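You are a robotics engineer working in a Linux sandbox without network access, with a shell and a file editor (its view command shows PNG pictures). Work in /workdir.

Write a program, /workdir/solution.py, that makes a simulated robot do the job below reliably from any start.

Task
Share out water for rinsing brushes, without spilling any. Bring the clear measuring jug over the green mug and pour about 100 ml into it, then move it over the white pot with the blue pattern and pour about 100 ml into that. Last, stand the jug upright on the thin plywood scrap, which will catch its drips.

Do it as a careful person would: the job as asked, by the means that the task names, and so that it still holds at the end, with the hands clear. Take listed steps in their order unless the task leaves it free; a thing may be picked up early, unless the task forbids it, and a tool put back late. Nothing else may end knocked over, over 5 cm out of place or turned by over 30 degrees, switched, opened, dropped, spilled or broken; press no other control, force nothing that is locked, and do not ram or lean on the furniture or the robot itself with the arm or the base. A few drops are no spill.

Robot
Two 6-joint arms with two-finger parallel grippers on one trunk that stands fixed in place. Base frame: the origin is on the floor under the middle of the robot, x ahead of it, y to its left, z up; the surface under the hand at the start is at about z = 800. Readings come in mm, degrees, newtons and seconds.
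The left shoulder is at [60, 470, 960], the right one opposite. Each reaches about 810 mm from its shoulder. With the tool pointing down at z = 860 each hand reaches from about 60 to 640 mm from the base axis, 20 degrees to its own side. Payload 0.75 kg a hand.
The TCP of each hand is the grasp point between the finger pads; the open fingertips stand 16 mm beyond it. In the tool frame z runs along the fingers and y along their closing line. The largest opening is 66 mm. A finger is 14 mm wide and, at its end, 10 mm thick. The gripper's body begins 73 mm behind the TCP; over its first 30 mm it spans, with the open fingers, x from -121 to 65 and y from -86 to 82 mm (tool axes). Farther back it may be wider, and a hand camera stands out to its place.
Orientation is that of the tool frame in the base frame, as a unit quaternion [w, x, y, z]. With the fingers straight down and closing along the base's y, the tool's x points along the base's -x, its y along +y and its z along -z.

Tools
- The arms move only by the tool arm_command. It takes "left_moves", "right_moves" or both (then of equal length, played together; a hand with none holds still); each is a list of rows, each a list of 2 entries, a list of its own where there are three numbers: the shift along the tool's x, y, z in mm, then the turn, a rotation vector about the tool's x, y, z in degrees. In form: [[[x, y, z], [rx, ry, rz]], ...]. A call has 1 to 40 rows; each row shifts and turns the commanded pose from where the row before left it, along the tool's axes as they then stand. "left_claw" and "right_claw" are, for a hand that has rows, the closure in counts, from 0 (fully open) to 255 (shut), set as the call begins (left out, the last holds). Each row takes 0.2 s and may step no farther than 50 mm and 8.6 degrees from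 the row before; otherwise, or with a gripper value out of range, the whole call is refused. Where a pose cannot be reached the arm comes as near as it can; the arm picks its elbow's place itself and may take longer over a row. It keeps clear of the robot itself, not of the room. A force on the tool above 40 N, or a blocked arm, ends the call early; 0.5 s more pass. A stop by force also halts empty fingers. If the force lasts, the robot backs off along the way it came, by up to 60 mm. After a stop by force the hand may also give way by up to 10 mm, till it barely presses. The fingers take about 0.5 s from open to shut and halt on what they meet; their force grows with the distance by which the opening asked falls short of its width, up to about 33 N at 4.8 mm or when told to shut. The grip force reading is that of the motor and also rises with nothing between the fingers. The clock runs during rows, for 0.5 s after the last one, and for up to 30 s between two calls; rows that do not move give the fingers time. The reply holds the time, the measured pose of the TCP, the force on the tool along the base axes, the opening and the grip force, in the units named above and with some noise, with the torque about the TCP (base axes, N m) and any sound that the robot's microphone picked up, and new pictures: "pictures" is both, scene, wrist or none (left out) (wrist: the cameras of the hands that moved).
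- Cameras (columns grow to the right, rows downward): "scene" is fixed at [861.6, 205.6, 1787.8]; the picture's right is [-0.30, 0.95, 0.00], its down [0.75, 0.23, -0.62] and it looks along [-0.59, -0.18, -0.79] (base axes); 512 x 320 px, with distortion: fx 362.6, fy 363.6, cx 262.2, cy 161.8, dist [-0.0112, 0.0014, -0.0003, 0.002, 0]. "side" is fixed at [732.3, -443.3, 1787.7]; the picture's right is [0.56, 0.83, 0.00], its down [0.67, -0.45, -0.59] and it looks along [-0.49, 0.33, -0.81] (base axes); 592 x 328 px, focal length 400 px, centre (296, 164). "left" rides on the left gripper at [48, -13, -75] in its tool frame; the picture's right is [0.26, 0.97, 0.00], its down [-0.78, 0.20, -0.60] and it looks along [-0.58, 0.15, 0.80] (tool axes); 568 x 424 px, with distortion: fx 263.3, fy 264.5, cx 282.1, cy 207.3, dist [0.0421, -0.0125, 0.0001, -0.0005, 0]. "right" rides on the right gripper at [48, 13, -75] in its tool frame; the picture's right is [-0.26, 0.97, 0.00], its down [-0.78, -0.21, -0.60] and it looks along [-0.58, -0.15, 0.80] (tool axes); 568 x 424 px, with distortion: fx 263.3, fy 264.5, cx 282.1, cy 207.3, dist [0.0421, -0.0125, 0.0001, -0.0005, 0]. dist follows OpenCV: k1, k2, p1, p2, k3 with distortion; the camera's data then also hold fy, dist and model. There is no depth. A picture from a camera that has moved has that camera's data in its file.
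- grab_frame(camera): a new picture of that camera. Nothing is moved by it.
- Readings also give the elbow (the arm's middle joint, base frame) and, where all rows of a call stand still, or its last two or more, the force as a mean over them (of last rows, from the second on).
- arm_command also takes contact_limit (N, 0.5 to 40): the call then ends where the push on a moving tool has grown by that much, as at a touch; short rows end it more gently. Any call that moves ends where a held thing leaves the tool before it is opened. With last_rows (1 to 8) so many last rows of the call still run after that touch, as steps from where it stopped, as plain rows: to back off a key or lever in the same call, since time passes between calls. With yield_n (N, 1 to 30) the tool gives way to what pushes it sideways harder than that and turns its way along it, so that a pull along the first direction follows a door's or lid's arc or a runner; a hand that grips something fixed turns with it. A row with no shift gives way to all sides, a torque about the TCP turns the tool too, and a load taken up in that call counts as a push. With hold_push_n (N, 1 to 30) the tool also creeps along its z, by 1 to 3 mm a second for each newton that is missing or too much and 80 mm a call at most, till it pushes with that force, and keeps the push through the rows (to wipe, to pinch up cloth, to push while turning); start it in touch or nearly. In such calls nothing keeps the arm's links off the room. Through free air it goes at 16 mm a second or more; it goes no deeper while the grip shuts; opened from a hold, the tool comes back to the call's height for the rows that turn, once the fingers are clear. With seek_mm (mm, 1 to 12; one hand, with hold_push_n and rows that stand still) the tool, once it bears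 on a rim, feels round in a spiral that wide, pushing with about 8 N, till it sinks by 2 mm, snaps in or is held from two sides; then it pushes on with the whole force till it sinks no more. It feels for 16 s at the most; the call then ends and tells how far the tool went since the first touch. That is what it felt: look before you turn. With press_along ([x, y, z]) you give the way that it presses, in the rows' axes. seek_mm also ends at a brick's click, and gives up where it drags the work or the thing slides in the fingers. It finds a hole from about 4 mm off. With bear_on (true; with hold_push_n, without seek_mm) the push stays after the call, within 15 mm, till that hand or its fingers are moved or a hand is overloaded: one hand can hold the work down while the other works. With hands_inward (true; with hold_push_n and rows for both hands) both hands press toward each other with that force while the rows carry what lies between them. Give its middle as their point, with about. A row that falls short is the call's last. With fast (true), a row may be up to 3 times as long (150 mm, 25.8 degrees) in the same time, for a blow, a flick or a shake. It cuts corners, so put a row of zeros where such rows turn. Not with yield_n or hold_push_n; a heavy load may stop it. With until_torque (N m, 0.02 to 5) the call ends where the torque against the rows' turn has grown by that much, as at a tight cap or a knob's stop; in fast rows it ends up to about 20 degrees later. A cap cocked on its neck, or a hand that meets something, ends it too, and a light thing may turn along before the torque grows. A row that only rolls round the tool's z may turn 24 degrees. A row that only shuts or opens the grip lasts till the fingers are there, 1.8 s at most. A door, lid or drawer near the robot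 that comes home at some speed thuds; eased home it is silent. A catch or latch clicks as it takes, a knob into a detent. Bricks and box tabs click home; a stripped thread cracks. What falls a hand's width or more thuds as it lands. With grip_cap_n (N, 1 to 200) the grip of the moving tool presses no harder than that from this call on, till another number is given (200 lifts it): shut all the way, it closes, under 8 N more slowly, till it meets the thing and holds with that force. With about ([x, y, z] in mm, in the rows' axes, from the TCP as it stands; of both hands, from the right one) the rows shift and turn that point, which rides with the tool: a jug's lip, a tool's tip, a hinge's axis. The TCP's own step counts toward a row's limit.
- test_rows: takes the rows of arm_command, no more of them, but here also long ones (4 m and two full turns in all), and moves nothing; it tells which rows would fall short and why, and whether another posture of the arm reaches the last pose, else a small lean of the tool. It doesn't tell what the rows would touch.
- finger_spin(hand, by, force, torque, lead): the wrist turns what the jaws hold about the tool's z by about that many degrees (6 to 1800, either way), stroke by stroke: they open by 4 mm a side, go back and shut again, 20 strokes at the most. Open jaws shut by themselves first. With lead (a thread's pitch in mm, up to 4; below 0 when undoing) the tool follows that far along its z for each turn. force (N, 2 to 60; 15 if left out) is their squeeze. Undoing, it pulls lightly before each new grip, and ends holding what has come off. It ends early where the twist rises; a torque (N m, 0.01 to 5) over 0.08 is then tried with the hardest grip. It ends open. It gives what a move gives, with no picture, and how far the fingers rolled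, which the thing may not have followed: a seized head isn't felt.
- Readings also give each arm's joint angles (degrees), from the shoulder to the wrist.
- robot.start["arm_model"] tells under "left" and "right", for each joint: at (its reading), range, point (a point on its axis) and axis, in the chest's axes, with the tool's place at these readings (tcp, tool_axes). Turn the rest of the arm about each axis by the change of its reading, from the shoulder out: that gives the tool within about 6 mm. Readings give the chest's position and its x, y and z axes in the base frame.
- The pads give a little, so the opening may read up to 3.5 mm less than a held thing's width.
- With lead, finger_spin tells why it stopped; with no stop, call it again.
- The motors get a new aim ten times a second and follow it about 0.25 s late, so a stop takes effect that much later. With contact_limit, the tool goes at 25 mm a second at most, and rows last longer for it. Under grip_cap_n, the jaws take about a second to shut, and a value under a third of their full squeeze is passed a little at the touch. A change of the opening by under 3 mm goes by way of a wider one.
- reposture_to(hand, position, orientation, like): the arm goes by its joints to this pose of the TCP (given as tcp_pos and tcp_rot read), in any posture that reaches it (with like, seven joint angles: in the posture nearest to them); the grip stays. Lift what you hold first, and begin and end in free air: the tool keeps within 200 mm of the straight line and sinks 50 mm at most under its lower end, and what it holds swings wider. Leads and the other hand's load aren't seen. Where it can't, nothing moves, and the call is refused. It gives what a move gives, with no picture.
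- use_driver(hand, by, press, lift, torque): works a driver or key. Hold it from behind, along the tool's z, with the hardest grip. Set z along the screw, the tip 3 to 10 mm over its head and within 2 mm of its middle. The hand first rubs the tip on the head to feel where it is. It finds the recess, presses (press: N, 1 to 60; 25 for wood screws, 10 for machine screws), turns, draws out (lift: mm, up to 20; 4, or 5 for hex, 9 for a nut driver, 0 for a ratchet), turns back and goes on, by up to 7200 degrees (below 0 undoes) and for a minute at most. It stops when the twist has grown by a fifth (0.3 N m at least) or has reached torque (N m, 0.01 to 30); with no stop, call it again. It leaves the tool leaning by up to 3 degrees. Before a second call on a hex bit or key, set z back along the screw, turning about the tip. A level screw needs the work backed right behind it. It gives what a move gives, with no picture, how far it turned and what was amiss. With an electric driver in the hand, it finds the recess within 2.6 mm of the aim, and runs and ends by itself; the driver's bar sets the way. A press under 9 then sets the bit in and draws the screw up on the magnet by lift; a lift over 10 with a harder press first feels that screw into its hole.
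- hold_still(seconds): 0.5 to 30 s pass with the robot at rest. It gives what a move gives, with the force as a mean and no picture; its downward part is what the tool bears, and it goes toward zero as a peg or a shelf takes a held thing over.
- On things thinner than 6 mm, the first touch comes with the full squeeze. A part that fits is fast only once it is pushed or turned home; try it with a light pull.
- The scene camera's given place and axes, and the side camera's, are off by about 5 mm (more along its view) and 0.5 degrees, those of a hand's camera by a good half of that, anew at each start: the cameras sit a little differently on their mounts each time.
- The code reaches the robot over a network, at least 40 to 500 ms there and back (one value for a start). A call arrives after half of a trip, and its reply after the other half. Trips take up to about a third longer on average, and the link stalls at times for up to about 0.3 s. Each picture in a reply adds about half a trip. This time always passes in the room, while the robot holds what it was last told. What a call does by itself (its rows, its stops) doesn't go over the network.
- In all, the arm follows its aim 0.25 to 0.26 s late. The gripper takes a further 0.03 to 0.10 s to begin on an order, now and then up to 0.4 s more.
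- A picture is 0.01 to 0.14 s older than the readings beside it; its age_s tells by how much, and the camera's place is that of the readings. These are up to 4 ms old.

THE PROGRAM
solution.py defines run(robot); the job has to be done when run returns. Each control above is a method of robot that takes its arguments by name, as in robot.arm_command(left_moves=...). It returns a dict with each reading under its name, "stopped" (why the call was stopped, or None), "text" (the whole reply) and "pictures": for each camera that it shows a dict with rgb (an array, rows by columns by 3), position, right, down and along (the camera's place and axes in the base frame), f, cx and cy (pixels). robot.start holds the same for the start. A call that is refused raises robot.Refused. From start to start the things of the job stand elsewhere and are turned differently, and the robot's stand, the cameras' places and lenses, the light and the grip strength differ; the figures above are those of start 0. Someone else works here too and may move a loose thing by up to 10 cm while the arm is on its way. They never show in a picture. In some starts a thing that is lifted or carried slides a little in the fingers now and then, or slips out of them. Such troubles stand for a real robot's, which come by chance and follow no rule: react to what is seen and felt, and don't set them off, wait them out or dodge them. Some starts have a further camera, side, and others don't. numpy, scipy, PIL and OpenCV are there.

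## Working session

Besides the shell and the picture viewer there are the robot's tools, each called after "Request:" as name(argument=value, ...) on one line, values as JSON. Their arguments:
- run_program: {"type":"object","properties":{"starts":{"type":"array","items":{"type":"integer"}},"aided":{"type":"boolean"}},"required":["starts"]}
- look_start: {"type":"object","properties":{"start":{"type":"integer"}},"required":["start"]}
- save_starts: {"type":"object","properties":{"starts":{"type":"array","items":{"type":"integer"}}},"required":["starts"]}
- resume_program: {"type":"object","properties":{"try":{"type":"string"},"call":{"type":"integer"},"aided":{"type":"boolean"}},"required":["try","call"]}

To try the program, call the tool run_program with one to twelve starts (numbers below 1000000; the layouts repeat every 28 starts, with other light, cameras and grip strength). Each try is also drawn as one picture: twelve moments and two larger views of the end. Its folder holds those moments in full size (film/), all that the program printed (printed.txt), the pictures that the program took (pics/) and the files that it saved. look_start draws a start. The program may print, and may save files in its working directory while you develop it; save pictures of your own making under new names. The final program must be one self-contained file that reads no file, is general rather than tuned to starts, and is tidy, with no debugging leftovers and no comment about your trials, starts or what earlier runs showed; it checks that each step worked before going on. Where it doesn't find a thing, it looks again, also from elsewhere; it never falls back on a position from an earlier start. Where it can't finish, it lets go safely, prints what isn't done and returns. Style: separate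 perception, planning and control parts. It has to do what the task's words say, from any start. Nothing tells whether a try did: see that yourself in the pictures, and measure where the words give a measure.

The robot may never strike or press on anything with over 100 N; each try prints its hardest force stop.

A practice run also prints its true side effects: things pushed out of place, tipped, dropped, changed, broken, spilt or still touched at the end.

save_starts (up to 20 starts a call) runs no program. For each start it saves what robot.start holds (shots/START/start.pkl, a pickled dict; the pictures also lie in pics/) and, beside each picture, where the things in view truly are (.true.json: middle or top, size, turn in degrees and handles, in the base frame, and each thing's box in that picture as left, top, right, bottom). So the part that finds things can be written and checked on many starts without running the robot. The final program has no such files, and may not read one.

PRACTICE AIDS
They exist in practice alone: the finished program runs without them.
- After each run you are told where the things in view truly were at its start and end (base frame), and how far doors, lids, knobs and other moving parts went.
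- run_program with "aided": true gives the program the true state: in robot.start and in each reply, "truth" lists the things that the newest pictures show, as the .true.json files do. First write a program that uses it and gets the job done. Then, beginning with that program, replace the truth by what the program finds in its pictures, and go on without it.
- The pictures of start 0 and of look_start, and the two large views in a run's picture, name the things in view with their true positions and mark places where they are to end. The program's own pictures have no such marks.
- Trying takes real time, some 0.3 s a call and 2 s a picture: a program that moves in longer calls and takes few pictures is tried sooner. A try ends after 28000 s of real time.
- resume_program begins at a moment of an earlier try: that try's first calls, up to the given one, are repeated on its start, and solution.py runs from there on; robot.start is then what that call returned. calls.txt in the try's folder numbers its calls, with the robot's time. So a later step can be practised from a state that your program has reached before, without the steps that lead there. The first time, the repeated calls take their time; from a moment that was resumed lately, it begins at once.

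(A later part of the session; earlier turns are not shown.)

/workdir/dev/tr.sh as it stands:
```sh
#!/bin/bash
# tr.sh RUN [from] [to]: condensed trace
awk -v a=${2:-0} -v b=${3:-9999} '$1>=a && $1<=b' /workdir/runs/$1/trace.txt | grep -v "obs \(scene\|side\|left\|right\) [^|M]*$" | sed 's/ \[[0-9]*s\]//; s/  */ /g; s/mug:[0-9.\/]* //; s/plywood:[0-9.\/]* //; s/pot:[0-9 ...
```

```bash
cd /workdir; ls; ls tries 2>/dev/null | tail -5; dev/tr.sh 041_start121 100 170
```

```text
__pycache__
crops.py
dev
mont.py
pics
runs
shots
solution.py
src
start0
tmp
tools_list.py
 102 t= 226 gauge() vol=102 poured={'mug': 96, 'pot': 108}
 102 obs left jug:0.87/137 | lean 0.4 slid [0, -1, 0, 1, 0, -1]
 102 water 95
 103 t= 226 next_leg([],[[357.0,-107.2]],rHw1#held,f) -> Leg(rHw1#held,[],[392, 245, 806, 0],plywood)
 103 t= 226 set_down([392, 245, 806, 0]) !! Trouble: the jug did not come down to its stand
 103 t= 226 carry(a(5, 6)) -> 0
 105 t= 240 arrive(a(6, 6),plywood)
 105 t= 240 post(left,[jug,plywood],f,a(6, 6)) -> True
 106 obs left jug:0.81/144 MISSED pot
 108 obs side jug:0.75/102 | lean 1.0 slid [0, 1, 0, 3, -1, 0]
 109 t= 248 lower([392, 245, 806, 0],plywood) !! Trouble: the jug did not come down to its stand
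 112 obs side jug:0.72/102 | lean 0.1 slid [0, 0, 0, 1, 0, 1]
 117 t= 260 next_leg([],[[357.0,-107.2]],rHw1#held,f) -> Leg(rHw1#held,[],[357, -107, 800, -90],spot)
 117 t= 260 set_down([357, -107, 800, -90]) !! Trouble: the right arm was stopped: stopped in row 5 (right hand): the force on the tool passed its limit at 40 N (the readings are from after the stop);
 117 t= 260 carry(a(6, 6)) !! Trouble: the right arm was stopped: stopped in row 5 (right hand): the force on the tool passed its limit at 40 N (the readings are from after the stop); the commanded po
 121 t= 270 next_leg([],[[357.0,-107.2]],rHw1#held,f) -> Leg(rHw1#held,[],[420, -130, 800, 0],spot)
 121 t= 270 set_down([420, -130, 800, 0]) !! Trouble: the right arm was stopped: stopped in row 3 (right hand): the force on the tool passed its limit at 40 N (the readings are from after the stop); t
 121 t= 270 carry(a(6, 6)) !! Trouble: the right arm was stopped: stopped in row 3 (right hand): the force on the tool passed its limit at 40 N (the readings are from after the stop); the commanded po
 123 t= 273 next_leg([],[[357.0,-107.2]],rHw1#held,f) -> Leg(rHw1#held,[],[360, -85, 800, -75],spot)
 123 t= 273 set_down([360, -85, 800, -75]) !! Trouble: the right arm was stopped: stopped in row 4 (right hand): the force on the tool passed its limit at 40 N (the readings are from after the stop); 
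 123 t= 273 carry(a(6, 6)) !! Trouble: the right arm was stopped: stopped in row 4 (right hand): the force on the tool passed its limit at 40 N (the readings are from after the stop); the commanded po
 125 t= 276 next_leg([],[[357.0,-107.2]],rHw1#held,f) -> Leg(rHw1#held,[],[390, -85, 800, 0],spot)
 125 t= 276 set_down([390, -85, 800, 0]) !! Trouble: the right arm was stopped: stopped in row 4 (right hand): the force on the tool passed its limit at 40 N (the readings are from after the stop); th
 125 t= 276 carry(a(6, 6)) !! Trouble: the right arm was stopped: stopped in row 4 (right hand): the force on the tool passed its limit at 40 N (the readings are from after the stop); the commanded po
 127 t= 278 next_leg([],[[357.0,-107.2]],rHw1#held,f) -> Leg(rHw1#held,[],[390, -130, 800, -90],spot)
 127 t= 278 set_down([390, -130, 800, -90]) !! Trouble: the right arm was stopped: stopped in row 4 (right hand): the force on the tool passed its limit at 40 N (the readings are from after the stop);
 127 t= 278 carry(a(6, 6)) !! Trouble: the right arm was stopped: stopped in row 4 (right hand): the force on the tool passed its limit at 40 N (the readings are from after the stop); the commanded po
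 129 t= 281 next_leg([],[[357.0,-107.2]],rHw1#held,f) -> Leg(rHw1#held,[],[450, -130, 800, 0],spot)
 129 t= 281 set_down([450, -130, 800, 0]) !! Trouble: the right arm was stopped: stopped in row 4 (right hand): the force on the tool passed its limit at 40 N (the readings are from after the stop); t
 129 t= 281 carry(a(6, 6)) !! Trouble: the right arm was stopped: stopped in row 4 (right hand): the force on the tool passed its limit at 40 N (the readings are from after the stop); the commanded po
 131 t= 284 next_leg([],[[357.0,-107.2]],rHw1#held,f) -> Leg(rHw1#held,[],[420, -85, 800, 0],spot)
 131 t= 284 set_down([420, -85, 800, 0]) !! Trouble: the right arm was stopped: stopped in row 3 (right hand): the force on the tool passed its limit at 40 N (the readings are from after the stop); th
 131 t= 284 carry(a(6, 6)) !! Trouble: the right arm was stopped: stopped in row 3 (right hand): the force on the tool passed its limit at 40 N (the readings are from after the stop); the commanded po
 133 t= 286 next_leg([],[[357.0,-107.2]],rHw1#held,f) -> Leg(rHw1#held,[],[420, -175, 800, 0],spot)
 133 t= 286 set_down([420, -175, 800, 0]) !! Trouble: the right arm was stopped: stopped in row 4 (right hand): the force on the tool passed its limit at 40 N (the readings are from after the stop); t
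 133 t= 286 carry(a(6, 6)) !! Trouble: the right arm was stopped: stopped in row 4 (right hand): the force on the tool passed its limit at 40 N (the readings are from after the stop); the commanded po
 135 t= 289 next_leg([],[[357.0,-107.2]],rHw1#held,f) -> Leg(rHw1#held,[],[450, -175, 800, -15],spot)
 135 t= 289 set_down([450, -175, 800, -15]) !! Trouble: the right arm was stopped: stopped in row 4 (right hand): the force on the tool passed its limit at 40 N (the readings are from after the stop);
 135 t= 289 carry(a(6, 6)) !! Trouble: the right arm was stopped: stopped in row 4 (right hand): the force on the tool passed its limit at 40 N (the readings are from after the stop); the commanded po
 137 t= 292 next_leg([],[[357.0,-107.2]],rHw1#held,f) -> Leg(rHw1#held,[],[450, -85, 800, 15],spot)
 137 t= 292 set_down([450, -85, 800, 15]) !! Trouble: the right arm was stopped: stopped in row 5 (right hand): the force on the tool passed its limit at 40 N (the readings are from after the stop); t
 137 t= 292 carry(a(6, 6)) !! Trouble: the right arm was stopped: stopped in row 5 (right hand): the force on the tool passed its limit at 40 N (the readings are from after the stop); the commanded po
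 139 t= 295 withdraw()
 139 t= 295 carry(a(6, 6)) !! Trouble: the right arm was stopped: stopped in row 4 (right hand): the force on the tool passed its limit at 40 N (the readings are from after the stop); the commanded po
 141 t= 297 carry(a(6, 6)) -> 0
 142 t= 305 lower([360, -85, 800, 30],plywood)
 145 obs side jug:0.83/110 | lean 0.9 slid [2, 1, 1, -1, 0, -1]
 149 t= 320 let_go(rHw1#held)
```

```bash
cd /workdir; wc -l src/*; cat src/i_job.py
```

```text
    83 src/a_geometry.py
    96 src/b_robot.py
   198 src/c_things.py
   119 src/d_picture.py
   281 src/e_belief.py
   163 src/f_eyes.py
   506 src/g_planning.py
   170 src/h_control.py
   536 src/i_job.py
  2152 total


# =============================================================================
# The job
# =============================================================================

class Job:
    """Finds the things, then plans and does one step at a time, checking each."""

    TILES = list(itertools.product(range(240, 661, 60), range(-620, 450, 60)))
    NEAR_ENOUGH = 13.0      # ml by which a portion may fall short
    CAUTION = 0.3           # degrees less tilt at first: too little can be topped up, too much cannot
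    AGREEMENT = 25.0        # ml within which opinions on the water confirm each other
    MOST_STEPS, MOST_TROUBLES = 40, 10

    def __init__(self, robot):
        self.belief = Belief()
        self.eyes = Eyes(self.belief)
        self.planner = Planner(self.belief)
        self.arms = Arms(robot, self.belief)
        self.fixed = [name for name in ("scene", "side") if name in robot.start["pictures"]]
        self.unseen = list(EDGES)       # things that still have to be found and seen from close by
        self.waiting = ["mug", "pot"]
        self.poured = dict.fromkeys(self.waiting, 0.0)
        self.gauged = False             # whether the water was seen since the jug was last tipped
        self.hold = None
        self.spots = []                 # where the jug has stood
        self.failures = Counter()
        self.finished = False

    # --- moving and looking -----------------------------------------------------------

    def free_hands(self, name="jug"):
        """The hands that hold nothing, the one nearer to the thing first."""
        b = self.belief
        place = b.pose(name)[:3, 3] if name in b.anchor else np.zeros(3)
        return sorted((hand for hand in HANDS if hand != b.holder), key=lambda hand: math.dist(place, SHOULDER[hand]))

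    def go(self, hand, posture):
        """Take the empty hand to a posture. False if no clear way is found."""
        if np.abs(self.belief.joints[hand] - posture).max() < 3:
            return True
        pieces = self.planner.route(hand, posture)
        for piece in pieces or ():
            self.arms.travel(hand, piece)
        return pieces is not None

    def rest(self, hand):
        """Draw a hand back out of the way, unless it has the jug."""
        if hand != self.belief.holder and not self.go(hand, REST):
            raise Trouble(f"there is no clear way to draw back the {hand} arm")

    def snap(self, camera):
        data = self.arms.photograph(camera)
        return self.eyes.picture(camera, data, self.arms.read.get(camera))

    def glance(self, cameras, names):
        """Take in a picture from each camera. Returns the names of the things seen."""
        return {name for camera in cameras for name in self.eyes.observe(self.snap(camera), names)}

    def post(self, hand, names, goal, work=None, level=None):
        """Move an empty hand to a new, good place for seeing things. False if there is none.

        `work` are postures that the other arm is about to take; the view is chosen for the last.
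        """
        b = self.belief
        if work is None:
            self.rest(OTHER[hand])
        if b.opening[hand] < FULL_OPENING - 3:
            self.arms.fingers(hand, FULL_OPENING)
        postures = self.planner.views(self.eyes.samples[hand], names, goal, work, level)
        return any(self.go(hand, q) for q in postures[:6])

    def look(self, hand, name, goal):
        """Whether a hand's camera, from a new place, sees a standing thing."""
        return self.post(hand, [name], goal) and name in self.glance([hand], [name])

    def inspect(self, name):
        """Whether a close look shows the thing, and which way the jug's handle points."""
        b, hands = self.belief, self.free_hands(name)
        near, far, misses = hands[0], hands[-1], 0
        for hand in (near, near, far, near, far):
            if not self.look(hand, name, lambda x: b.pose(name, x)):
                misses += 1
            elif name != "jug" or name not in b.unturned:
                return True
            if misses > 2:
                break
        return False

    def overviews(self):
        """Sets of pictures of the table: from the fixed cameras, then from a hand above each part."""
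        for hand in HANDS:
            self.rest(hand)
        yield [self.snap(camera) for camera in self.fixed]
        for hand, y in itertools.product(self.free_hands(), (0, 180, -180, 360, -360)):
            self.rest(OTHER[hand])
            postures = self.planner.viewpoints(self.eyes.samples[hand], (430, y, TABLE_Z), (65, 80), (450,),
                                               self.planner.other_arm(hand))
            if any(self.go(hand, q) for q in postures[:6]):
                yield [self.snap(hand)]

    def find(self, name):
        """Search the table for a thing that is not where it was believed to be."""
        for pictures in self.overviews():
            for stand in self.eyes.candidates(name, pictures, self.TILES)[:2]:
                saved = self.belief.snapshot()
                self.eyes.adopt(name, stand, 20)
                if self.inspect(name):
                    return
                self.belief.restore(saved)
        raise Lost(f"the {name} was not found standing on the table")

    def survey(self):
        """Get a first idea of where the things stand."""
        first = [self.snap(hand) for hand in HANDS]
        pictures = next(self.overviews())
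        self.belief.overview = pictures[0], self.belief.camera(pictures[0])
        for name in EDGES:
            for stand in self.eyes.candidates(name, pictures, self.TILES)[:1]:
                self.eyes.adopt(name, stand, 20)
        for picture in pictures + first:
            self.eyes.observe(picture)

    def has_moved(self, name, before, distance):
        b = self.belief
        return name == "jug" and name in b.unturned or math.dist(b.pose(name)[:2, 3], before[:2, 3]) > distance

    def places(self):
        return {name: self.belief.pose(name) for name in STANDING}

    def any_moved(self, places):
        return any(self.has_moved(name, place, 15) for name, place in places.items())

    def doubt_thing(self, name, why):
        """Have a thing looked for again, and end the present step."""
        self.unseen.append(name)
        raise Trouble(why)

    # --- picking the jug up -------------------------------------------------------------

    def sight_jug(self, hold):
        """Look with the hand that is to grasp until its way to the jug is known well."""
        b, before = self.belief, self.belief.pose("jug")
        for _ in range(5):
            posture = self.planner.way_in(hold, b.pose("jug"))[-1]
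            if self.has_moved("jug", before, 25) or np.isnan(posture).any():
                return False

            def goal(x):
                return inverse(b.tool(hold.hand, posture, x)) @ b.pose("jug", x) @ hold.tool

            if self.look(hold.hand, "jug", goal) and b.doubt(goal) < 2.4:
                return not self.has_moved("jug", before, 25)
        self.doubt_thing("jug", "the jug could not be seen well enough to grasp it")

    def draw_near(self, hold):
        """Bring the open hand before the jug, by stages. False if something has been moved meanwhile."""
        b, planner, hand = self.belief, self.planner, hold.hand
        stand, places = b.pose("jug"), self.places()
        self.arms.fingers(hand, hold.opening)
        if np.isinf(planner.stand_cost(hold, stand[None])[0]):
            raise Trouble("the jug cannot be reached that way")
        way_in = planner.way_in(hold, stand)
        descent = planner.climb(hand, way_in[0])[::-1]
        for posture in descent[0], descent[-1]:
            if not self.go(hand, posture):
                raise Trouble("there is no clear way to the jug")
            seen = "jug" in self.glance(self.fixed, EDGES) | self.glance([hand], ["jug"])
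            if not seen and self.post(OTHER[hand], ["jug"], lambda x: b.pose("jug", x), np.vstack([descent, way_in])):
                seen = "jug" in self.glance([OTHER[hand]], ["jug"])
            if not seen:
                self.doubt_thing("jug", "the jug was not seen before the hand")
            if self.has_moved("jug", stand, 9) or self.any_moved(places):
                return False
        return True

    def pick_up(self, hold):
        b, arms, planner, hand = self.belief, self.arms, self.planner, hold.hand
        if not (self.sight_jug(hold) and self.draw_near(hold)):
            return
        self.rest(OTHER[hand])
        stand = b.pose("jug")
        way_in = planner.way_in(hold, stand)
        try:
            arms.follow(hand, way_in[:3], Arms.SLOW)
            arms.follow(hand, way_in[2:], Arms.SLOW, free=False)
            arms.settle(hand)
            if arms.miss(hand) > 8 or not hold.widths[0] < arms.fingers(hand, 0) < hold.widths[1]:
                self.doubt_thing("jug", "the fingers did not close on the jug as they should")
        except Trouble:
            self.let_go(hold)
            raise

        if all(math.dist(stand[:2, 3], spot) > 20 for spot in self.spots):
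            self.spots.append(tuple(stand[:2, 3]))
        self.hold = hold
        b.take(hand, replace(hold, tool=inverse(stand) @ b.tool(hand)).grip)
        arms.bear(hand, b.weight())
        rise = planner.rise(self.held(), stand)
        arms.follow(hand, rise[:2], Arms.GENTLE)
        arms.follow(hand, rise, Arms.SLOW)
        self.see_held()

    def held(self):
        """The present Hold as it is measured. After too long a slide it is not fit to pour with."""
        tool = inverse(self.belief.grip())
        slide = to_twist(inverse(self.hold.tool) @ tool)
        firm = tool[2, 3] < self.hold.tool[2, 3] + 19 and slide[5] > -12 and abs(slide[1]) < 12
        return replace(self.hold, tool=tool, droop=0, pours=self.hold.pours and firm)

    def has_slipped_out(self):
        return self.hold and self.belief.opening[self.hold.hand] < self.hold.widths[0] / 2

    def check_grip(self):
        if self.has_slipped_out():
            raise Trouble("the jug has left the fingers")

    def let_go(self, hold):
        """Open the fingers and draw them straight back."""
        b, hand = self.belief, hold.hand
        self.arms.fingers(hand, hold.opening)
        back = b.tool(hand, self.arms.aim[hand]) @ shift(0, 0, np.linspace(0, -APPROACH, 4))
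        self.arms.follow(hand, usable_part(b.solve(hand, back, hold.wrist)), Arms.SLOW, free=False)

    # --- carrying and watching ----------------------------------------------------------

    def carry(self, goals):
        """Carry the jug to the first of these postures that has a clear way. Returns its index."""
        hand = self.hold.hand
        if len(goals) and np.abs(goals[0] - self.belief.joints[hand]).max() < 5:
            return 0
        self.rest(OTHER[hand])
        for clearance, (index, goal) in itertools.product((22, 12), enumerate(goals)):
            path = self.planner.carry_route(self.held(), self.belief.joints[hand], goal, clearance)
            if path is not None:
                self.arms.follow(hand, path, Arms.CAREFUL)
                self.check_grip()
                return index
        raise Trouble("there is no clear way to carry the jug")

    def watch(self, name, work):
        """Post the free hand to see the held jug and a thing during the `work`."""
        b = self.belief
        b.loosen(1)
        self.post(OTHER[b.holder], ["jug", name], lambda x: inverse(b.pose(name, x)) @ b.pose("jug", x), work)

    def see_held(self, *names):
        """Look at the held jug and these things with all cameras that can. Returns what was seen."""
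        self.check_grip()
        return self.eyes.observe_held([self.snap(camera) for camera in (OTHER[self.hold.hand], *self.fixed)], names)

    def arrive(self, work, name):
        """See the jug and the thing it was brought to, from elsewhere if need be."""
        seen = set()
        for _ in range(3):
            self.watch(name, work)
            seen |= self.see_held(*STANDING)
            if {"jug", name} <= seen:
                return
        if name not in seen:
            self.doubt_thing(name, f"the {name} was not seen beside the jug")
        raise Trouble(f"the jug was not seen beside the {name}")

    # --- measuring the water ------------------------------------------------------------------

    def water_pictures(self):
        """Close pictures of the upright jug from a free hand, each from a new place."""
        b, hand = self.belief, self.free_hands()[0]
        if self.hold:
            if math.dist(b.tool(hand)[:3, 3], b.pose("jug")[:3, 3]) < 300:
                yield self.snap(hand)
            self.carry(self.planner.stations(self.held()))
        for _ in range(6):
            if self.post(hand, ["jug"], lambda x: b.pose("jug", x), level=level_of_volume(b.volume or 300)):
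                yield self.snap(hand)

    def gauge(self):
        """Collect opinions on the water in the jug until enough agree. Its last tilt, if any, gives the first."""
        opinions, enough = ([], 4) if self.belief.volume is None else ([self.belief.volume], 2)
        for picture in self.water_pictures():
            self.check_grip()
            seen = self.eyes.observe_held([picture]) if self.hold else self.eyes.observe(picture, ["jug"])
            volume = self.eyes.water_volume(picture) if "jug" in seen else None
            if volume is not None:
                opinions.append(volume)
                if len(consensus(opinions, self.AGREEMENT)) >= enough:
                    break
        if not opinions:
            self.doubt_thing("jug", "the water in the jug could not be seen")
        self.account(float(np.mean(consensus(opinions, self.AGREEMENT))))
        self.gauged = True

    def account(self, volume):
        """Book what has left the jug to the vessel whose turn it is."""
        b = self.belief
        if b.volume is not None:
            self.poured[self.waiting[0]] += b.volume - volume
        b.volume = volume

    # --- pouring ----------------------------------------------------------------------------

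    def tip(self, target, bearing, first, last, speed):
        """Tip the jug from one tilt to another, its lip staying over the target."""
        hold, tilts = self.held(), np.linspace(first, last, 2 + int(abs(last - first) / 3))
        path = self.planner.pour_postures(hold, target, bearing, tilts)
        if not (joint_margin(path) > 0).all():
            raise Trouble(f"the jug cannot be tipped over the {target} from here")
        self.arms.follow(hold.hand, path, speed)

    def take_aim(self, target, bearing, tilt):
        """Make sure that the lip of the tipped jug is where it should be."""
        b, place = self.belief, self.belief.pose(target)
        for allowed in (6, 6, 9, RIMS[target][0] / 3):
            seen = self.see_held(target)
            if not self.held().pours:
                raise Trouble("the jug has slid too far in the fingers")
            if "jug" not in seen or self.has_moved(target, place, 12):
                break
            lips = apply(np.array([b.pose("jug"), *self.planner.pour_poses(target, bearing, [tilt])]), LIP[None])
            if np.linalg.norm(lips[0] - lips[1]) < allowed:
                return
            self.tip(target, bearing, tilt, tilt, Arms.SLOW)
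            self.arms.settle(self.hold.hand)
        raise Trouble(f"the jug's lip was not seen over the {target}")

    def upright(self, way):
        """Bring the tipped jug upright, back along the postures `way`."""
        b, hand = self.belief, self.hold.hand
        for last_try in (False, False, True):
            back = way[lean(b.tool(hand, way[:, None]) @ b.grip())[:, 0] < lean(b.pose("jug")) - 3][::-1]
            try:
                return self.arms.follow(hand, np.vstack([self.arms.aim[hand], back, way[0]]), Arms.CAREFUL)
            except Trouble:
                if last_try or self.has_slipped_out():
                    raise

    def pour(self, target, bearing, offset):
        """Pour what the target still lacks, creeping up on the tilt for it. Returns the tilt reached.

        `offset` is how much more tilt than its shape suggests the jug has been seen to need.
        """
        b, hand, before = self.belief, self.hold.hand, self.belief.volume
        way = usable_part(self.planner.pour_postures(self.held(), target, bearing, np.arange(0, 81, 4)))
        keep = before - (PORTION - self.poured[target])
        brink, full = tilt_for_volume(before) - 6, tilt_for_volume(keep) + offset
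        try:
            self.tip(target, bearing, 0, brink, Arms.CAREFUL)
            self.take_aim(target, bearing, brink)
            self.tip(target, bearing, brink, brink + 4, Arms.SLOW)
            self.account(keep)
            self.gauged, reached = False, 0.0
            for first, last in itertools.pairwise((brink + 4, full - 1, full)):
                self.tip(target, bearing, first, last, Arms.GENTLE)
                self.arms.wait(3.0)
                seen = self.see_held(target)
                reached = max(reached, float(lean(b.pose("jug"))))
                if reached > full - 0.4 or "jug" not in seen:
                    break
            self.account(min(before, capacity(reached - offset)))
            self.tip(target, bearing, last, min(brink, last - 8), Arms.CAREFUL)
            self.arms.wait(1.0)
        finally:
            self.upright(way)
        self.arms.bear(hand, b.weight())
        self.arms.wait(1.0)
        return reached

    def has_enough(self, target):
        return self.poured[target] > PORTION - self.NEAR_ENOUGH or self.belief.volume < self.NEAR_ENOUGH

    def serve(self, target):
        """Bring the jug over the target and pour, topping up until the jug has given a portion."""
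        b, planner, place = self.belief, self.planner, self.belief.pose(target)
        bearings, works = planner.pour_choices(self.held(), target)
        choice = self.carry(works[:, 0])
        bearing, work = bearings[choice], works[choice, [0, 2, 4, 6, 10, 8]]
        self.arrive(work, target)
        watcher = OTHER[self.hold.hand]
        post, offset = b.joints[watcher], -self.CAUTION
        for _ in range(4):
            if self.has_moved(target, place, 15) or not self.held().pours:
                return
            if np.isinf(planner.pour_costs(self.held(), target, [bearing])[0]):
                raise Trouble(f"the jug cannot be tipped over the {target} as it is held now")
            reached = self.pour(target, bearing, offset)
            self.gauge()
            if self.has_enough(target):
                return
            offset = reached - tilt_for_volume(b.volume)
            self.carry(work[:1])
            self.go(watcher, post)
            if target not in self.see_held(target):
                self.arrive(work, target)
        raise Trouble(f"the {target} has not had its portion")

    # --- standing the jug -----------------------------------------------------------------------

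    def set_down(self, stand):
        """Carry the jug over a stand, make sure of the place, lower it and let go."""
        b, planner, places = self.belief, self.planner, self.places()
        rise = planner.rise(self.held(), stand)
        self.carry(rise[:1:-1])
        on_board = stand[2, 3] > TABLE_Z + 1
        beside = "plywood" if on_board else min(places, key=lambda name: math.dist(places[name][:2, 3], stand[:2, 3]))
        self.arrive(np.vstack([planner.way_in(self.held(), stand)[:1], rise[::-2], rise[2]]), beside)
        if self.any_moved(places):
            return
        if on_board:
            stand = shift(*(b.pose("plywood") - places["plywood"])[:2, 3], 0) @ stand
        self.lower(stand, beside)

    def lower(self, stand, beside):
        """Lower the jug to just over its stand, look at how it hangs, then stand it and let go."""
        b, arms, planner, hand = self.belief, self.arms, self.planner, self.hold.hand
        if np.isinf(planner.stand_cost(self.held(), stand[None])[0]):
            raise Trouble("the jug cannot be stood there as it is held now")
        arms.follow(hand, planner.way_down(self.held(), stand, 25), Arms.SLOW)
        self.see_held(beside)
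        hold = self.held()
        arms.follow(hand, planner.way_down(hold, stand, 10), Arms.GENTLE)
        arms.settle(hand)
        arms.follow(hand, planner.way_down(hold, stand, -2), Arms.GENTLE, free=False)
        arms.bear(hand, 0)
        if b.pose("jug")[2, 3] > stand[2, 3] + 10:
            raise Trouble("the jug did not come down to its stand")
        b.release(stand[2, 3], 5)
        self.hold = None
        self.unseen.append("jug")
        self.let_go(hold)

    def on_plywood(self):
        b = self.belief
        place = (inverse(b.pose("plywood")) @ b.pose("jug"))[:2, 3]
        return (np.abs(place) < np.array(PLYWOOD_SIZE[:2]) / 2 - JUG_FOOT + 10).all()

    # --- the whole ----------------------------------------------------------------------------------

    def step(self):
        """Do the next thing: look for what is in doubt, measure the water, or move the jug."""
        b = self.belief
        if b.overview is None:
            self.survey()
        if not self.hold and "jug" in b.unturned and "jug" not in self.unseen:
            self.unseen.append("jug")
        while self.unseen:
            if self.hold:
                self.carry(self.planner.stations(self.held()))
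            if self.unseen[0] not in b.anchor or not self.inspect(self.unseen[0]):
                self.find(self.unseen[0])
            self.unseen.pop(0)
        if not self.gauged:
            return self.gauge()
        if self.waiting and self.has_enough(self.waiting[0]):
            self.waiting.pop(0)
        if not self.hold and not self.waiting and self.on_plywood():
            self.finished = True
        else:
            self.move_jug()

    def move_jug(self):
        """Plan the rest of the job afresh and do its first move."""
        held = self.hold and self.held()

        def penalty(hold, move):
            return 3 * self.failures[self.hold if hold is held else hold, move]

        leg = self.planner.next_leg(self.waiting, self.spots or [tuple(self.belief.pose("jug")[:2, 3])], held, penalty)
        if leg is None:
            raise Lost("the arms cannot reach what is left of the job")
        attempt = self.hold or leg.hold, "jug" if not held else leg.targets[0] if leg.targets else leg.place
        try:
            if not held:
                self.pick_up(leg.hold)
            elif leg.targets:
                self.serve(leg.targets[0])
            else:
                self.set_down(leg.stand)
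        except Trouble:
            self.failures[attempt] += 1
            raise

    def forget_jug_if_lost(self):
        if self.has_slipped_out():
            self.belief.drop()
            self.arms.load[self.hold.hand] = 0.0
            self.hold = None
            self.unseen.append("jug")
            if self.gauged and self.waiting:    # the fall may have cost water
                self.belief.volume, self.gauged = None, False

    def work(self):
        troubles = 0
        for _ in range(self.MOST_STEPS):
            try:
                self.step()
            except Trouble as trouble:
                troubles += 1
                if troubles > self.MOST_TROUBLES:
                    raise Lost(trouble) from trouble
                print(f"Trying again, because {trouble}.")
                self.forget_jug_if_lost()
            if self.finished:
                return
        raise Lost("the job takes too many steps")

    def withdraw(self):
        """Stand the jug somewhere safe if it is still held, and draw both hands back."""
        self.forget_jug_if_lost()
        for stand in self.planner.refuges(self.held(), self.spots)[:40:5] if self.hold else ():
            with contextlib.suppress(Trouble):
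                if self.hold:
                    self.carry(self.planner.rise(self.held(), stand)[:1:-1])
                    self.lower(stand, "plywood")
        for hand in 2 * HANDS:
            with contextlib.suppress(Trouble):
                self.rest(hand)

    def report(self):
        for target, amount in self.poured.items():
            enough = amount > PORTION - self.NEAR_ENOUGH
            print(f"The {target} has had about {amount:.0f} ml" + ("." if enough else ": not done."))
        if self.finished:
            print("The jug stands on the plywood.")
        else:
            print("Not done: standing the jug on the plywood" + ("; it is still held." if self.hold else "."))


def run(robot):
    job = Job(robot)
    try:
        job.work()
    except Exception as reason:     # whatever the reason, the jug has to be put down
        print(f"Stopping, because {reason}.")
    job.withdraw()
    job.report()
```

```bash
cd /workdir; cat src/h_control.py; cat src/a_geometry.py src/b_robot.py
```

```text
# =============================================================================
# Control
# =============================================================================

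class Trouble(Exception):
    """A step did not work; another way may."""


class Lost(Exception):
    """The job cannot be finished."""


def read_pose(reply, hand):
    w, x, y, z = reply[hand + "_tcp_rot"]
    pose = shift(*reply[hand + "_tcp_pos"])
    pose[:3, :3] = Rotation.from_quat([x, y, z, w]).as_matrix()
    return pose


class Arms:
    """Drives the arms along joint paths, making up for the joints' friction and sag."""

    LAG = np.array([0.2, 0.95, 0.35, 0.2, 0.3, 0.25])       # degrees by which a moving joint trails
    COMPLIANCE = np.array([0, 0.35, 0.15, 0.9, 0.3, 3.9])   # degrees per N m
    OWN_WEIGHT = np.array([0, 9, 6, 3, 0, 0])               # N at the hand that each joint feels
    BRISK, CAREFUL = (42, 7.5), (22, 4.0)                   # mm and degrees per row
    SLOW, GENTLE = (8, 1.8), (3, 0.7)
    ROWS = 40

    def __init__(self, robot, belief):
        self.robot, self.belief = robot, belief
        self.read, self.order, self.aim = {}, {}, {}
        self.load = dict.fromkeys(HANDS, 0.0)
        self.trim = {hand: np.zeros(6) for hand in HANDS}
        self.trail = {hand: np.zeros(6) for hand in HANDS}
        self.note(robot.start)
        for hand in HANDS:
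            self.synchronise(hand)

    def note(self, reply):
        for hand in HANDS:
            self.read[hand] = read_pose(reply, hand)
            self.belief.joints[hand] = np.delete(np.array(reply[hand + "_joint angles"], float), 2)
            self.belief.opening[hand] = reply[hand + "_grip_width"]
        return reply

    def command_for(self, hand, q):
        """Joint angles to ask for so that the arm, with its load, comes to rest at q."""
        frames = arm_frames(hand, q)
        torque = self.OWN_WEIGHT * joint_torques(hand, frames, apply(frames[-1], -120 * UP[None])[0])
        if self.belief.holder == hand:
            middle = apply(frames[-1] @ self.belief.grip(), 40 * UP[None])[0]
            torque += self.load[hand] * joint_torques(hand, frames, middle)
        return q - self.COMPLIANCE * torque + self.trim[hand] + self.LAG * self.trail[hand]

    def swing(self, hand, q):
        """Go by the joints to a posture nearby. The robot's commanded pose is known afterwards."""
        self.trail[hand] = np.zeros(6)
        like = self.command_for(hand, q)
        pose = tool_pose(hand, like)
        x, y, z, w = Rotation.from_matrix(pose[:3, :3]).as_quat().tolist()
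        try:
            reply = self.note(self.robot.reposture_to(hand=hand, position=pose[:3, 3].tolist(),
                                                      orientation=[w, x, y, z], like=np.insert(like, 2, 0).tolist()))
        except self.robot.Refused as refusal:
            raise Trouble(f"the {hand} arm cannot swing there: {refusal}") from refusal
        if reply["stopped"]:
            self.order[hand], self.aim[hand] = self.read[hand], self.belief.joints[hand]
            raise Trouble(f"the {hand} arm was stopped: {reply['stopped']}")
        self.order[hand], self.aim[hand] = pose, q

    def synchronise(self, hand):
        """Take up from where the arm is: rows only say how to change the commanded pose."""
        self.trim[hand] = np.zeros(6)
        self.order[hand], self.aim[hand] = self.read[hand], self.belief.joints[hand]
        with contextlib.suppress(Trouble):
            self.swing(hand, self.belief.joints[hand])

    def send(self, hand, postures, rest=2, load=None, **options):
        """One call: a row for each posture, then `rest` rows that stand still.

        Over the rows the weight that the hand is expected to bear changes to `load`.
        """
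        poses = [self.order[hand]]
        loads = np.linspace(self.load[hand], self.load[hand] if load is None else load, len(postures) + 1)
        for q, self.load[hand] in zip(postures, loads[1:]):
            self.trail[hand] = np.clip(self.trail[hand] + (q - self.aim[hand]) / 0.25, -1, 1)
            self.aim[hand] = q
            poses.append(tool_pose(hand, self.command_for(hand, q)))
        poses = np.array(poses + poses[-1:] * rest)
        rows = [[t[3:].tolist(), t[:3].tolist()] for t in to_twist(inverse(poses[:-1]) @ poses[1:])]
        try:
            reply = self.note(self.robot.arm_command(**{hand + "_moves": rows}, **options))
        except self.robot.Refused as refusal:
            reply = {"stopped": str(refusal)}
        self.order[hand] = poses[-1]
        if reply["stopped"] or np.abs(self.belief.joints[hand] - self.aim[hand]).max() > 20:
            self.synchronise(hand)
            raise Trouble(f"the {hand} arm was stopped: {reply['stopped'] or 'it fell short'}")
        return reply

    def follow(self, hand, path, speed, free=True):
        """Go along a path of postures, easing in and out. In `free` air, learn from the miss."""
        if np.isnan(path).any():
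            raise Trouble(f"the {hand} arm cannot reach that far")
        path = np.vstack([self.aim[hand], path[min(1, len(path) - 1):]])
        poses = tool_pose(hand, path)
        steps = to_twist(inverse(poses[:-1]) @ poses[1:])
        rows = np.max([np.linalg.norm(steps[:, 3:], axis=1) / speed[0],
                       np.linalg.norm(steps[:, :3], axis=1) / speed[1],
                       np.abs(np.diff(path, axis=0)).max(1) / (1.6 * speed[1])], 0)
        along = np.r_[0, np.cumsum(rows + 1e-6)]
        calls = math.ceil(along[-1] / (self.ROWS - 9))
        count = math.ceil(along[-1] / calls) + 4
        pace = np.minimum(np.minimum(np.arange(count) + 1, count - np.arange(count)), 4)
        for call in range(calls):
            marks = (call + pace.cumsum() / pace.sum()) * along[-1] / calls
            postures = np.stack([np.interp(marks, along, joint) for joint in path.T], -1)
            self.send(hand, postures)
            if free and abs(postures[-1, 4]) > 15:
                moved = np.abs(postures[-1] - postures[-min(count, 7)]) > 1
                miss = np.clip(self.aim[hand] - self.belief.joints[hand], -1.5, 1.5)
                self.trim[hand] = np.clip(self.trim[hand] + 0.6 * moved * miss, -2.5, 2.5)

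    def travel(self, hand, path):
        """Move the empty hand. Near the straight wrist, poses do not fix the joints: swing there."""
        straight = np.convolve(np.abs(path[:, 4]) < 8, np.ones(3))[1:-1] > 0
        cuts = [0, *(np.flatnonzero(np.diff(straight)) + 1), len(path)]
        for first, end in zip(cuts, cuts[1:]):
            if straight[first]:
                for q in path[first:end][::-6][::-1]:
                    self.swing(hand, q)
            else:
                self.follow(hand, path[max(first - 1, 0):end], self.BRISK)

    def miss(self, hand):
        """How far the tool is from where it should be; a degree counts as 1.5 mm."""
        twist = to_twist(inverse(tool_pose(hand, self.aim[hand])) @ self.read[hand])
        return np.linalg.norm(twist * spread_of(1.5, 1))

    def settle(self, hand, tolerance=3.0, tries=3):
        """Nudge the arm until it reads the posture aimed at."""
        for _ in range(tries):
            if self.miss(hand) < tolerance:
                return
            error = np.clip(self.aim[hand] - self.belief.joints[hand], -2, 2)
            error[np.abs(error) < 0.15] = 0
            self.trim[hand] = self.trim[hand] + 0.7 * error
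            self.trail[hand] = np.clip(self.trail[hand] + 1.2 * np.sign(error), -1, 1)
            self.send(hand, [self.aim[hand]])

    def bear(self, hand, weight):
        """Take up or hand over a weight (N) on the spot."""
        self.send(hand, [self.aim[hand]] * 4, load=weight)

    def fingers(self, hand, opening):
        """Set the fingers' opening (0 shuts them hard) and return the width that results."""
        self.send(hand, [], rest=5, **{hand + "_claw": round(255 * (1 - opening / FULL_OPENING))})
        return self.belief.opening[hand]

    def wait(self, seconds):
        self.note(self.robot.hold_still(seconds=seconds))

    def photograph(self, camera):
        """A new picture; that of a hand's camera comes with fresh readings."""
        if camera in HANDS:
            return self.send(camera, [], rest=1, pictures="wrist")["pictures"][camera]
        return self.robot.grab_frame(camera=camera)["pictures"][camera]
"""Share out water from the measuring jug, then stand the jug on the plywood.

Parts: geometry, robot model, models of the things, perception, planning,
control, and the job that ties them together. Units: mm, degrees, ml, seconds.
"""
import contextlib
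import itertools
import math
from collections import Counter
from dataclasses import dataclass, replace

import cv2
import numpy as np
from scipy.spatial.transform import Rotation


# =============================================================================
# Geometry
# =============================================================================

def turn(axis, degrees):
    """4x4 turn(s) about axis 0, 1 or 2; `degrees` may be an array."""
    a = np.radians(np.asarray(degrees, float))
    i, j = (axis + 1) % 3, (axis + 2) % 3
    m = np.zeros(a.shape + (4, 4))
    m[..., axis, axis] = m[..., 3, 3] = 1
    m[..., i, i] = m[..., j, j] = np.cos(a)
    m[..., j, i] = np.sin(a)
    m[..., i, j] = -m[..., j, i]
    return m


def shift(x, y, z):
    """4x4 shift(s); the arguments may be arrays."""
    p = np.stack(np.broadcast_arrays(x, y, z), -1).astype(float)
    m = np.zeros(p.shape[:-1] + (4, 4)) + np.eye(4)
    m[..., :3, 3] = p
    return m


def inverse(m):
    out = np.zeros(m.shape)
    out[..., :3, :3] = np.swapaxes(m[..., :3, :3], -1, -2)
    out[..., :3, 3] = -(out[..., :3, :3] @ m[..., :3, 3:])[..., 0]
    out[..., 3, 3] = 1
    return out


def apply(m, points):
    """Carry points (n x 3) by the pose(s) m."""
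    return points @ np.swapaxes(m[..., :3, :3], -1, -2) + m[..., None, :3, 3]


def from_twist(twist):
    """Pose(s) from rotation vector (degrees) and shift."""
    twist = np.asarray(twist, float)
    m = shift(twist[..., 3], twist[..., 4], twist[..., 5])
    m[..., :3, :3] = Rotation.from_rotvec(np.radians(twist[..., :3])).as_matrix()
    return m


def to_twist(m):
    flat = m.reshape(-1, 4, 4)
    spin = np.degrees(Rotation.from_matrix(flat[:, :3, :3]).as_rotvec())
    return np.hstack([spin, flat[:, :3, 3]]).reshape(m.shape[:-2] + (6,))


def wrap(degrees):
    return (degrees + 180) % 360 - 180


def unit(v):
    return v / (np.linalg.norm(v, axis=-1, keepdims=True) + 1e-12)


def heading(m):
    """Compass direction of a pose's x axis."""
    return np.degrees(np.arctan2(m[..., 1, 0], m[..., 0, 0]))


def lean(m):
    """Angle between a pose's z axis and the vertical."""
    return np.degrees(np.arccos(np.clip(m[..., 2, 2], -1, 1)))


# =============================================================================
# Robot model
# =============================================================================

HANDS = ("left", "right")
OTHER = {"left": "right", "right": "left"}
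MIRROR = {"left": -1, "right": 1}
SHOULDER = {"left": np.array([60.0, 470, 960]), "right": np.array([60.0, -470, 960])}
UPPER_ARM, UPPER_ARM_BEND = math.hypot(300, 60), math.degrees(math.atan2(60, 300))
FOREARM, HAND_LENGTH = 300.0, 199.8
JOINT_RANGE = np.array([[-175, 175], [-104, 70], [2, 178], [-175, 175], [-105, 126], [-175, 175]])
FULL_OPENING = 66.2
SHOULDER_STRENGTH = 12.2    # N m against which the shoulder can still rise


def arm_frames(hand, q):
    """Frames of the six links for joint angles q (... x 6); the last is the tool."""
    q, s = np.asarray(q, float), MIRROR[hand]
    steps = (shift(*SHOULDER[hand]) @ turn(2, s * q[..., 0]),
             turn(1, q[..., 1]),
             shift(60, 0, 300) @ turn(1, q[..., 2] - 90),
             shift(200, 0, 0) @ turn(0, s * q[..., 3]),
             shift(FOREARM - 200, 0, 0) @ turn(1, q[..., 4]),
             shift(HAND_LENGTH, 0, 0) @ turn(0, s * q[..., 5]) @ turn(1, 90))
    return list(itertools.accumulate(steps, np.matmul))


def tool_pose(hand, q):
    return arm_frames(hand, q)[-1]


def joints_for(hand, pose, wrist):
    """Joint angles for tool pose(s), the wrist bent down (+1) or up (-1); NaN if too far."""
    s = MIRROR[hand]
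    w = pose[..., :3, 3] - HAND_LENGTH * pose[..., :3, 2] - SHOULDER[hand]
    swing = np.degrees(np.arctan2(w[..., 1], w[..., 0]))
    d = np.linalg.norm(w, axis=-1)
    with np.errstate(invalid="ignore"):
        bend = np.arccos((d * d - UPPER_ARM ** 2 - FOREARM ** 2) / (2 * UPPER_ARM * FOREARM))
        rise = np.arcsin(w[..., 2] / d) + np.arccos(
            (d * d + UPPER_ARM ** 2 - FOREARM ** 2) / (2 * UPPER_ARM * d))
    shoulder = 90 - np.degrees(rise) - UPPER_ARM_BEND
    elbow = np.degrees(bend) + UPPER_ARM_BEND
    m = turn(1, 90 - shoulder - elbow) @ turn(2, -swing) @ pose @ turn(1, -90)
    pitch = wrist * np.degrees(np.arccos(np.clip(m[..., 0, 0], -1, 1)))
    twist = np.degrees(np.arctan2(wrist * m[..., 1, 0], -wrist * m[..., 2, 0]))
    roll = np.degrees(np.arctan2(wrist * m[..., 0, 1], wrist * m[..., 0, 2]))
    return np.stack([s * swing, shoulder, elbow, s * twist, pitch, s * roll], -1)


def joint_torques(hand, frames, point):
    """Torque on each joint (N m) from a weight of 1 N at a point."""
    axes = np.array([frame[:3, axis] for frame, axis in zip(frames, (2, 1, 1, 0, 1, 2))])
    levers = point - np.array([frame[:3, 3] for frame in frames])
    s = MIRROR[hand]
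    return (np.cross(levers, [0, 0, -0.001]) * axes).sum(1) * [s, 1, 1, s, 1, s]


def shoulder_torque(hand, q, grip, weight):
    """Torque (N m) on the shoulder from the arm itself and a jug of this weight (N) held with `grip`."""
    swing, _, elbow, _, wrist, tool = arm_frames(hand, q)
    loads = ((9.6, elbow), (8.4, wrist), (3.9, tool), (weight, tool @ grip @ shift(0, 0, 40)))
    return sum(newtons * (inverse(swing) @ frame)[..., 0, 3] for newtons, frame in loads) / 1000


def joint_margin(q):
    """Degrees left to the nearest joint limit; very low where there is no posture."""
    room = np.minimum(q - JOINT_RANGE[:, 0], JOINT_RANGE[:, 1] - q).min(-1)
    return np.nan_to_num(room, nan=-999.0)


def hand_balls(opening):
    """Balls (x, y, z, radius) that fill the hand, in the tool frame, from the fingers to the motor."""
    half = opening / 2
    fingers = [(0, side * (half + out), z, r) for side in (-1, 1)
               for out, z, r in ((3, 10, 6), (5, -6, 11), (9, -28, 19), (13, -54, 26))]
    rail = [(x, y, -88, 16) for x in (-9, 9) for y in (-68, -45, -15, 15, 45, 68)]
    fittings = [(54, -10, -82, 15), (54, 10, -82, 15), (-50, 0, -130, 22), (-92, -10, -118, 31), (-92, 10, -118, 31)]
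    motor = [(0, side * y, z, r) for side in (-1, 1) for y, z, r in ((52, -112, 35), (28, -138, 38))]
    return np.array(fingers + rail + fittings + motor + [(0, 0, -125, 40), (0, 0, -165, 40)], float)


FINGER_BALL_COUNT, MOTOR_BALL_COUNT, HAND_BALL_COUNT = 8, 6, len(hand_balls(0))
FOREARM_BALLS = np.array([(x, 0, 0, 42 if x else 55) for x in range(0, 301, 50)], float)
UPPER_ARM_BALLS = np.array([(0, 0, z, 48) for z in range(0, 301, 60)], float)


def arm_balls(frames, opening):
    """Balls (... x n x 4) that fill the hand, the forearm and the upper arm, in that order."""
    parts = []
    for link, balls in ((5, hand_balls(opening)), (2, FOREARM_BALLS), (1, UPPER_ARM_BALLS)):
        centres = apply(frames[link], balls[:, :3])
        parts.append(np.concatenate([centres, 0 * centres[..., :1] + balls[:, 3:]], -1))
    return np.concatenate(parts, -2)
```

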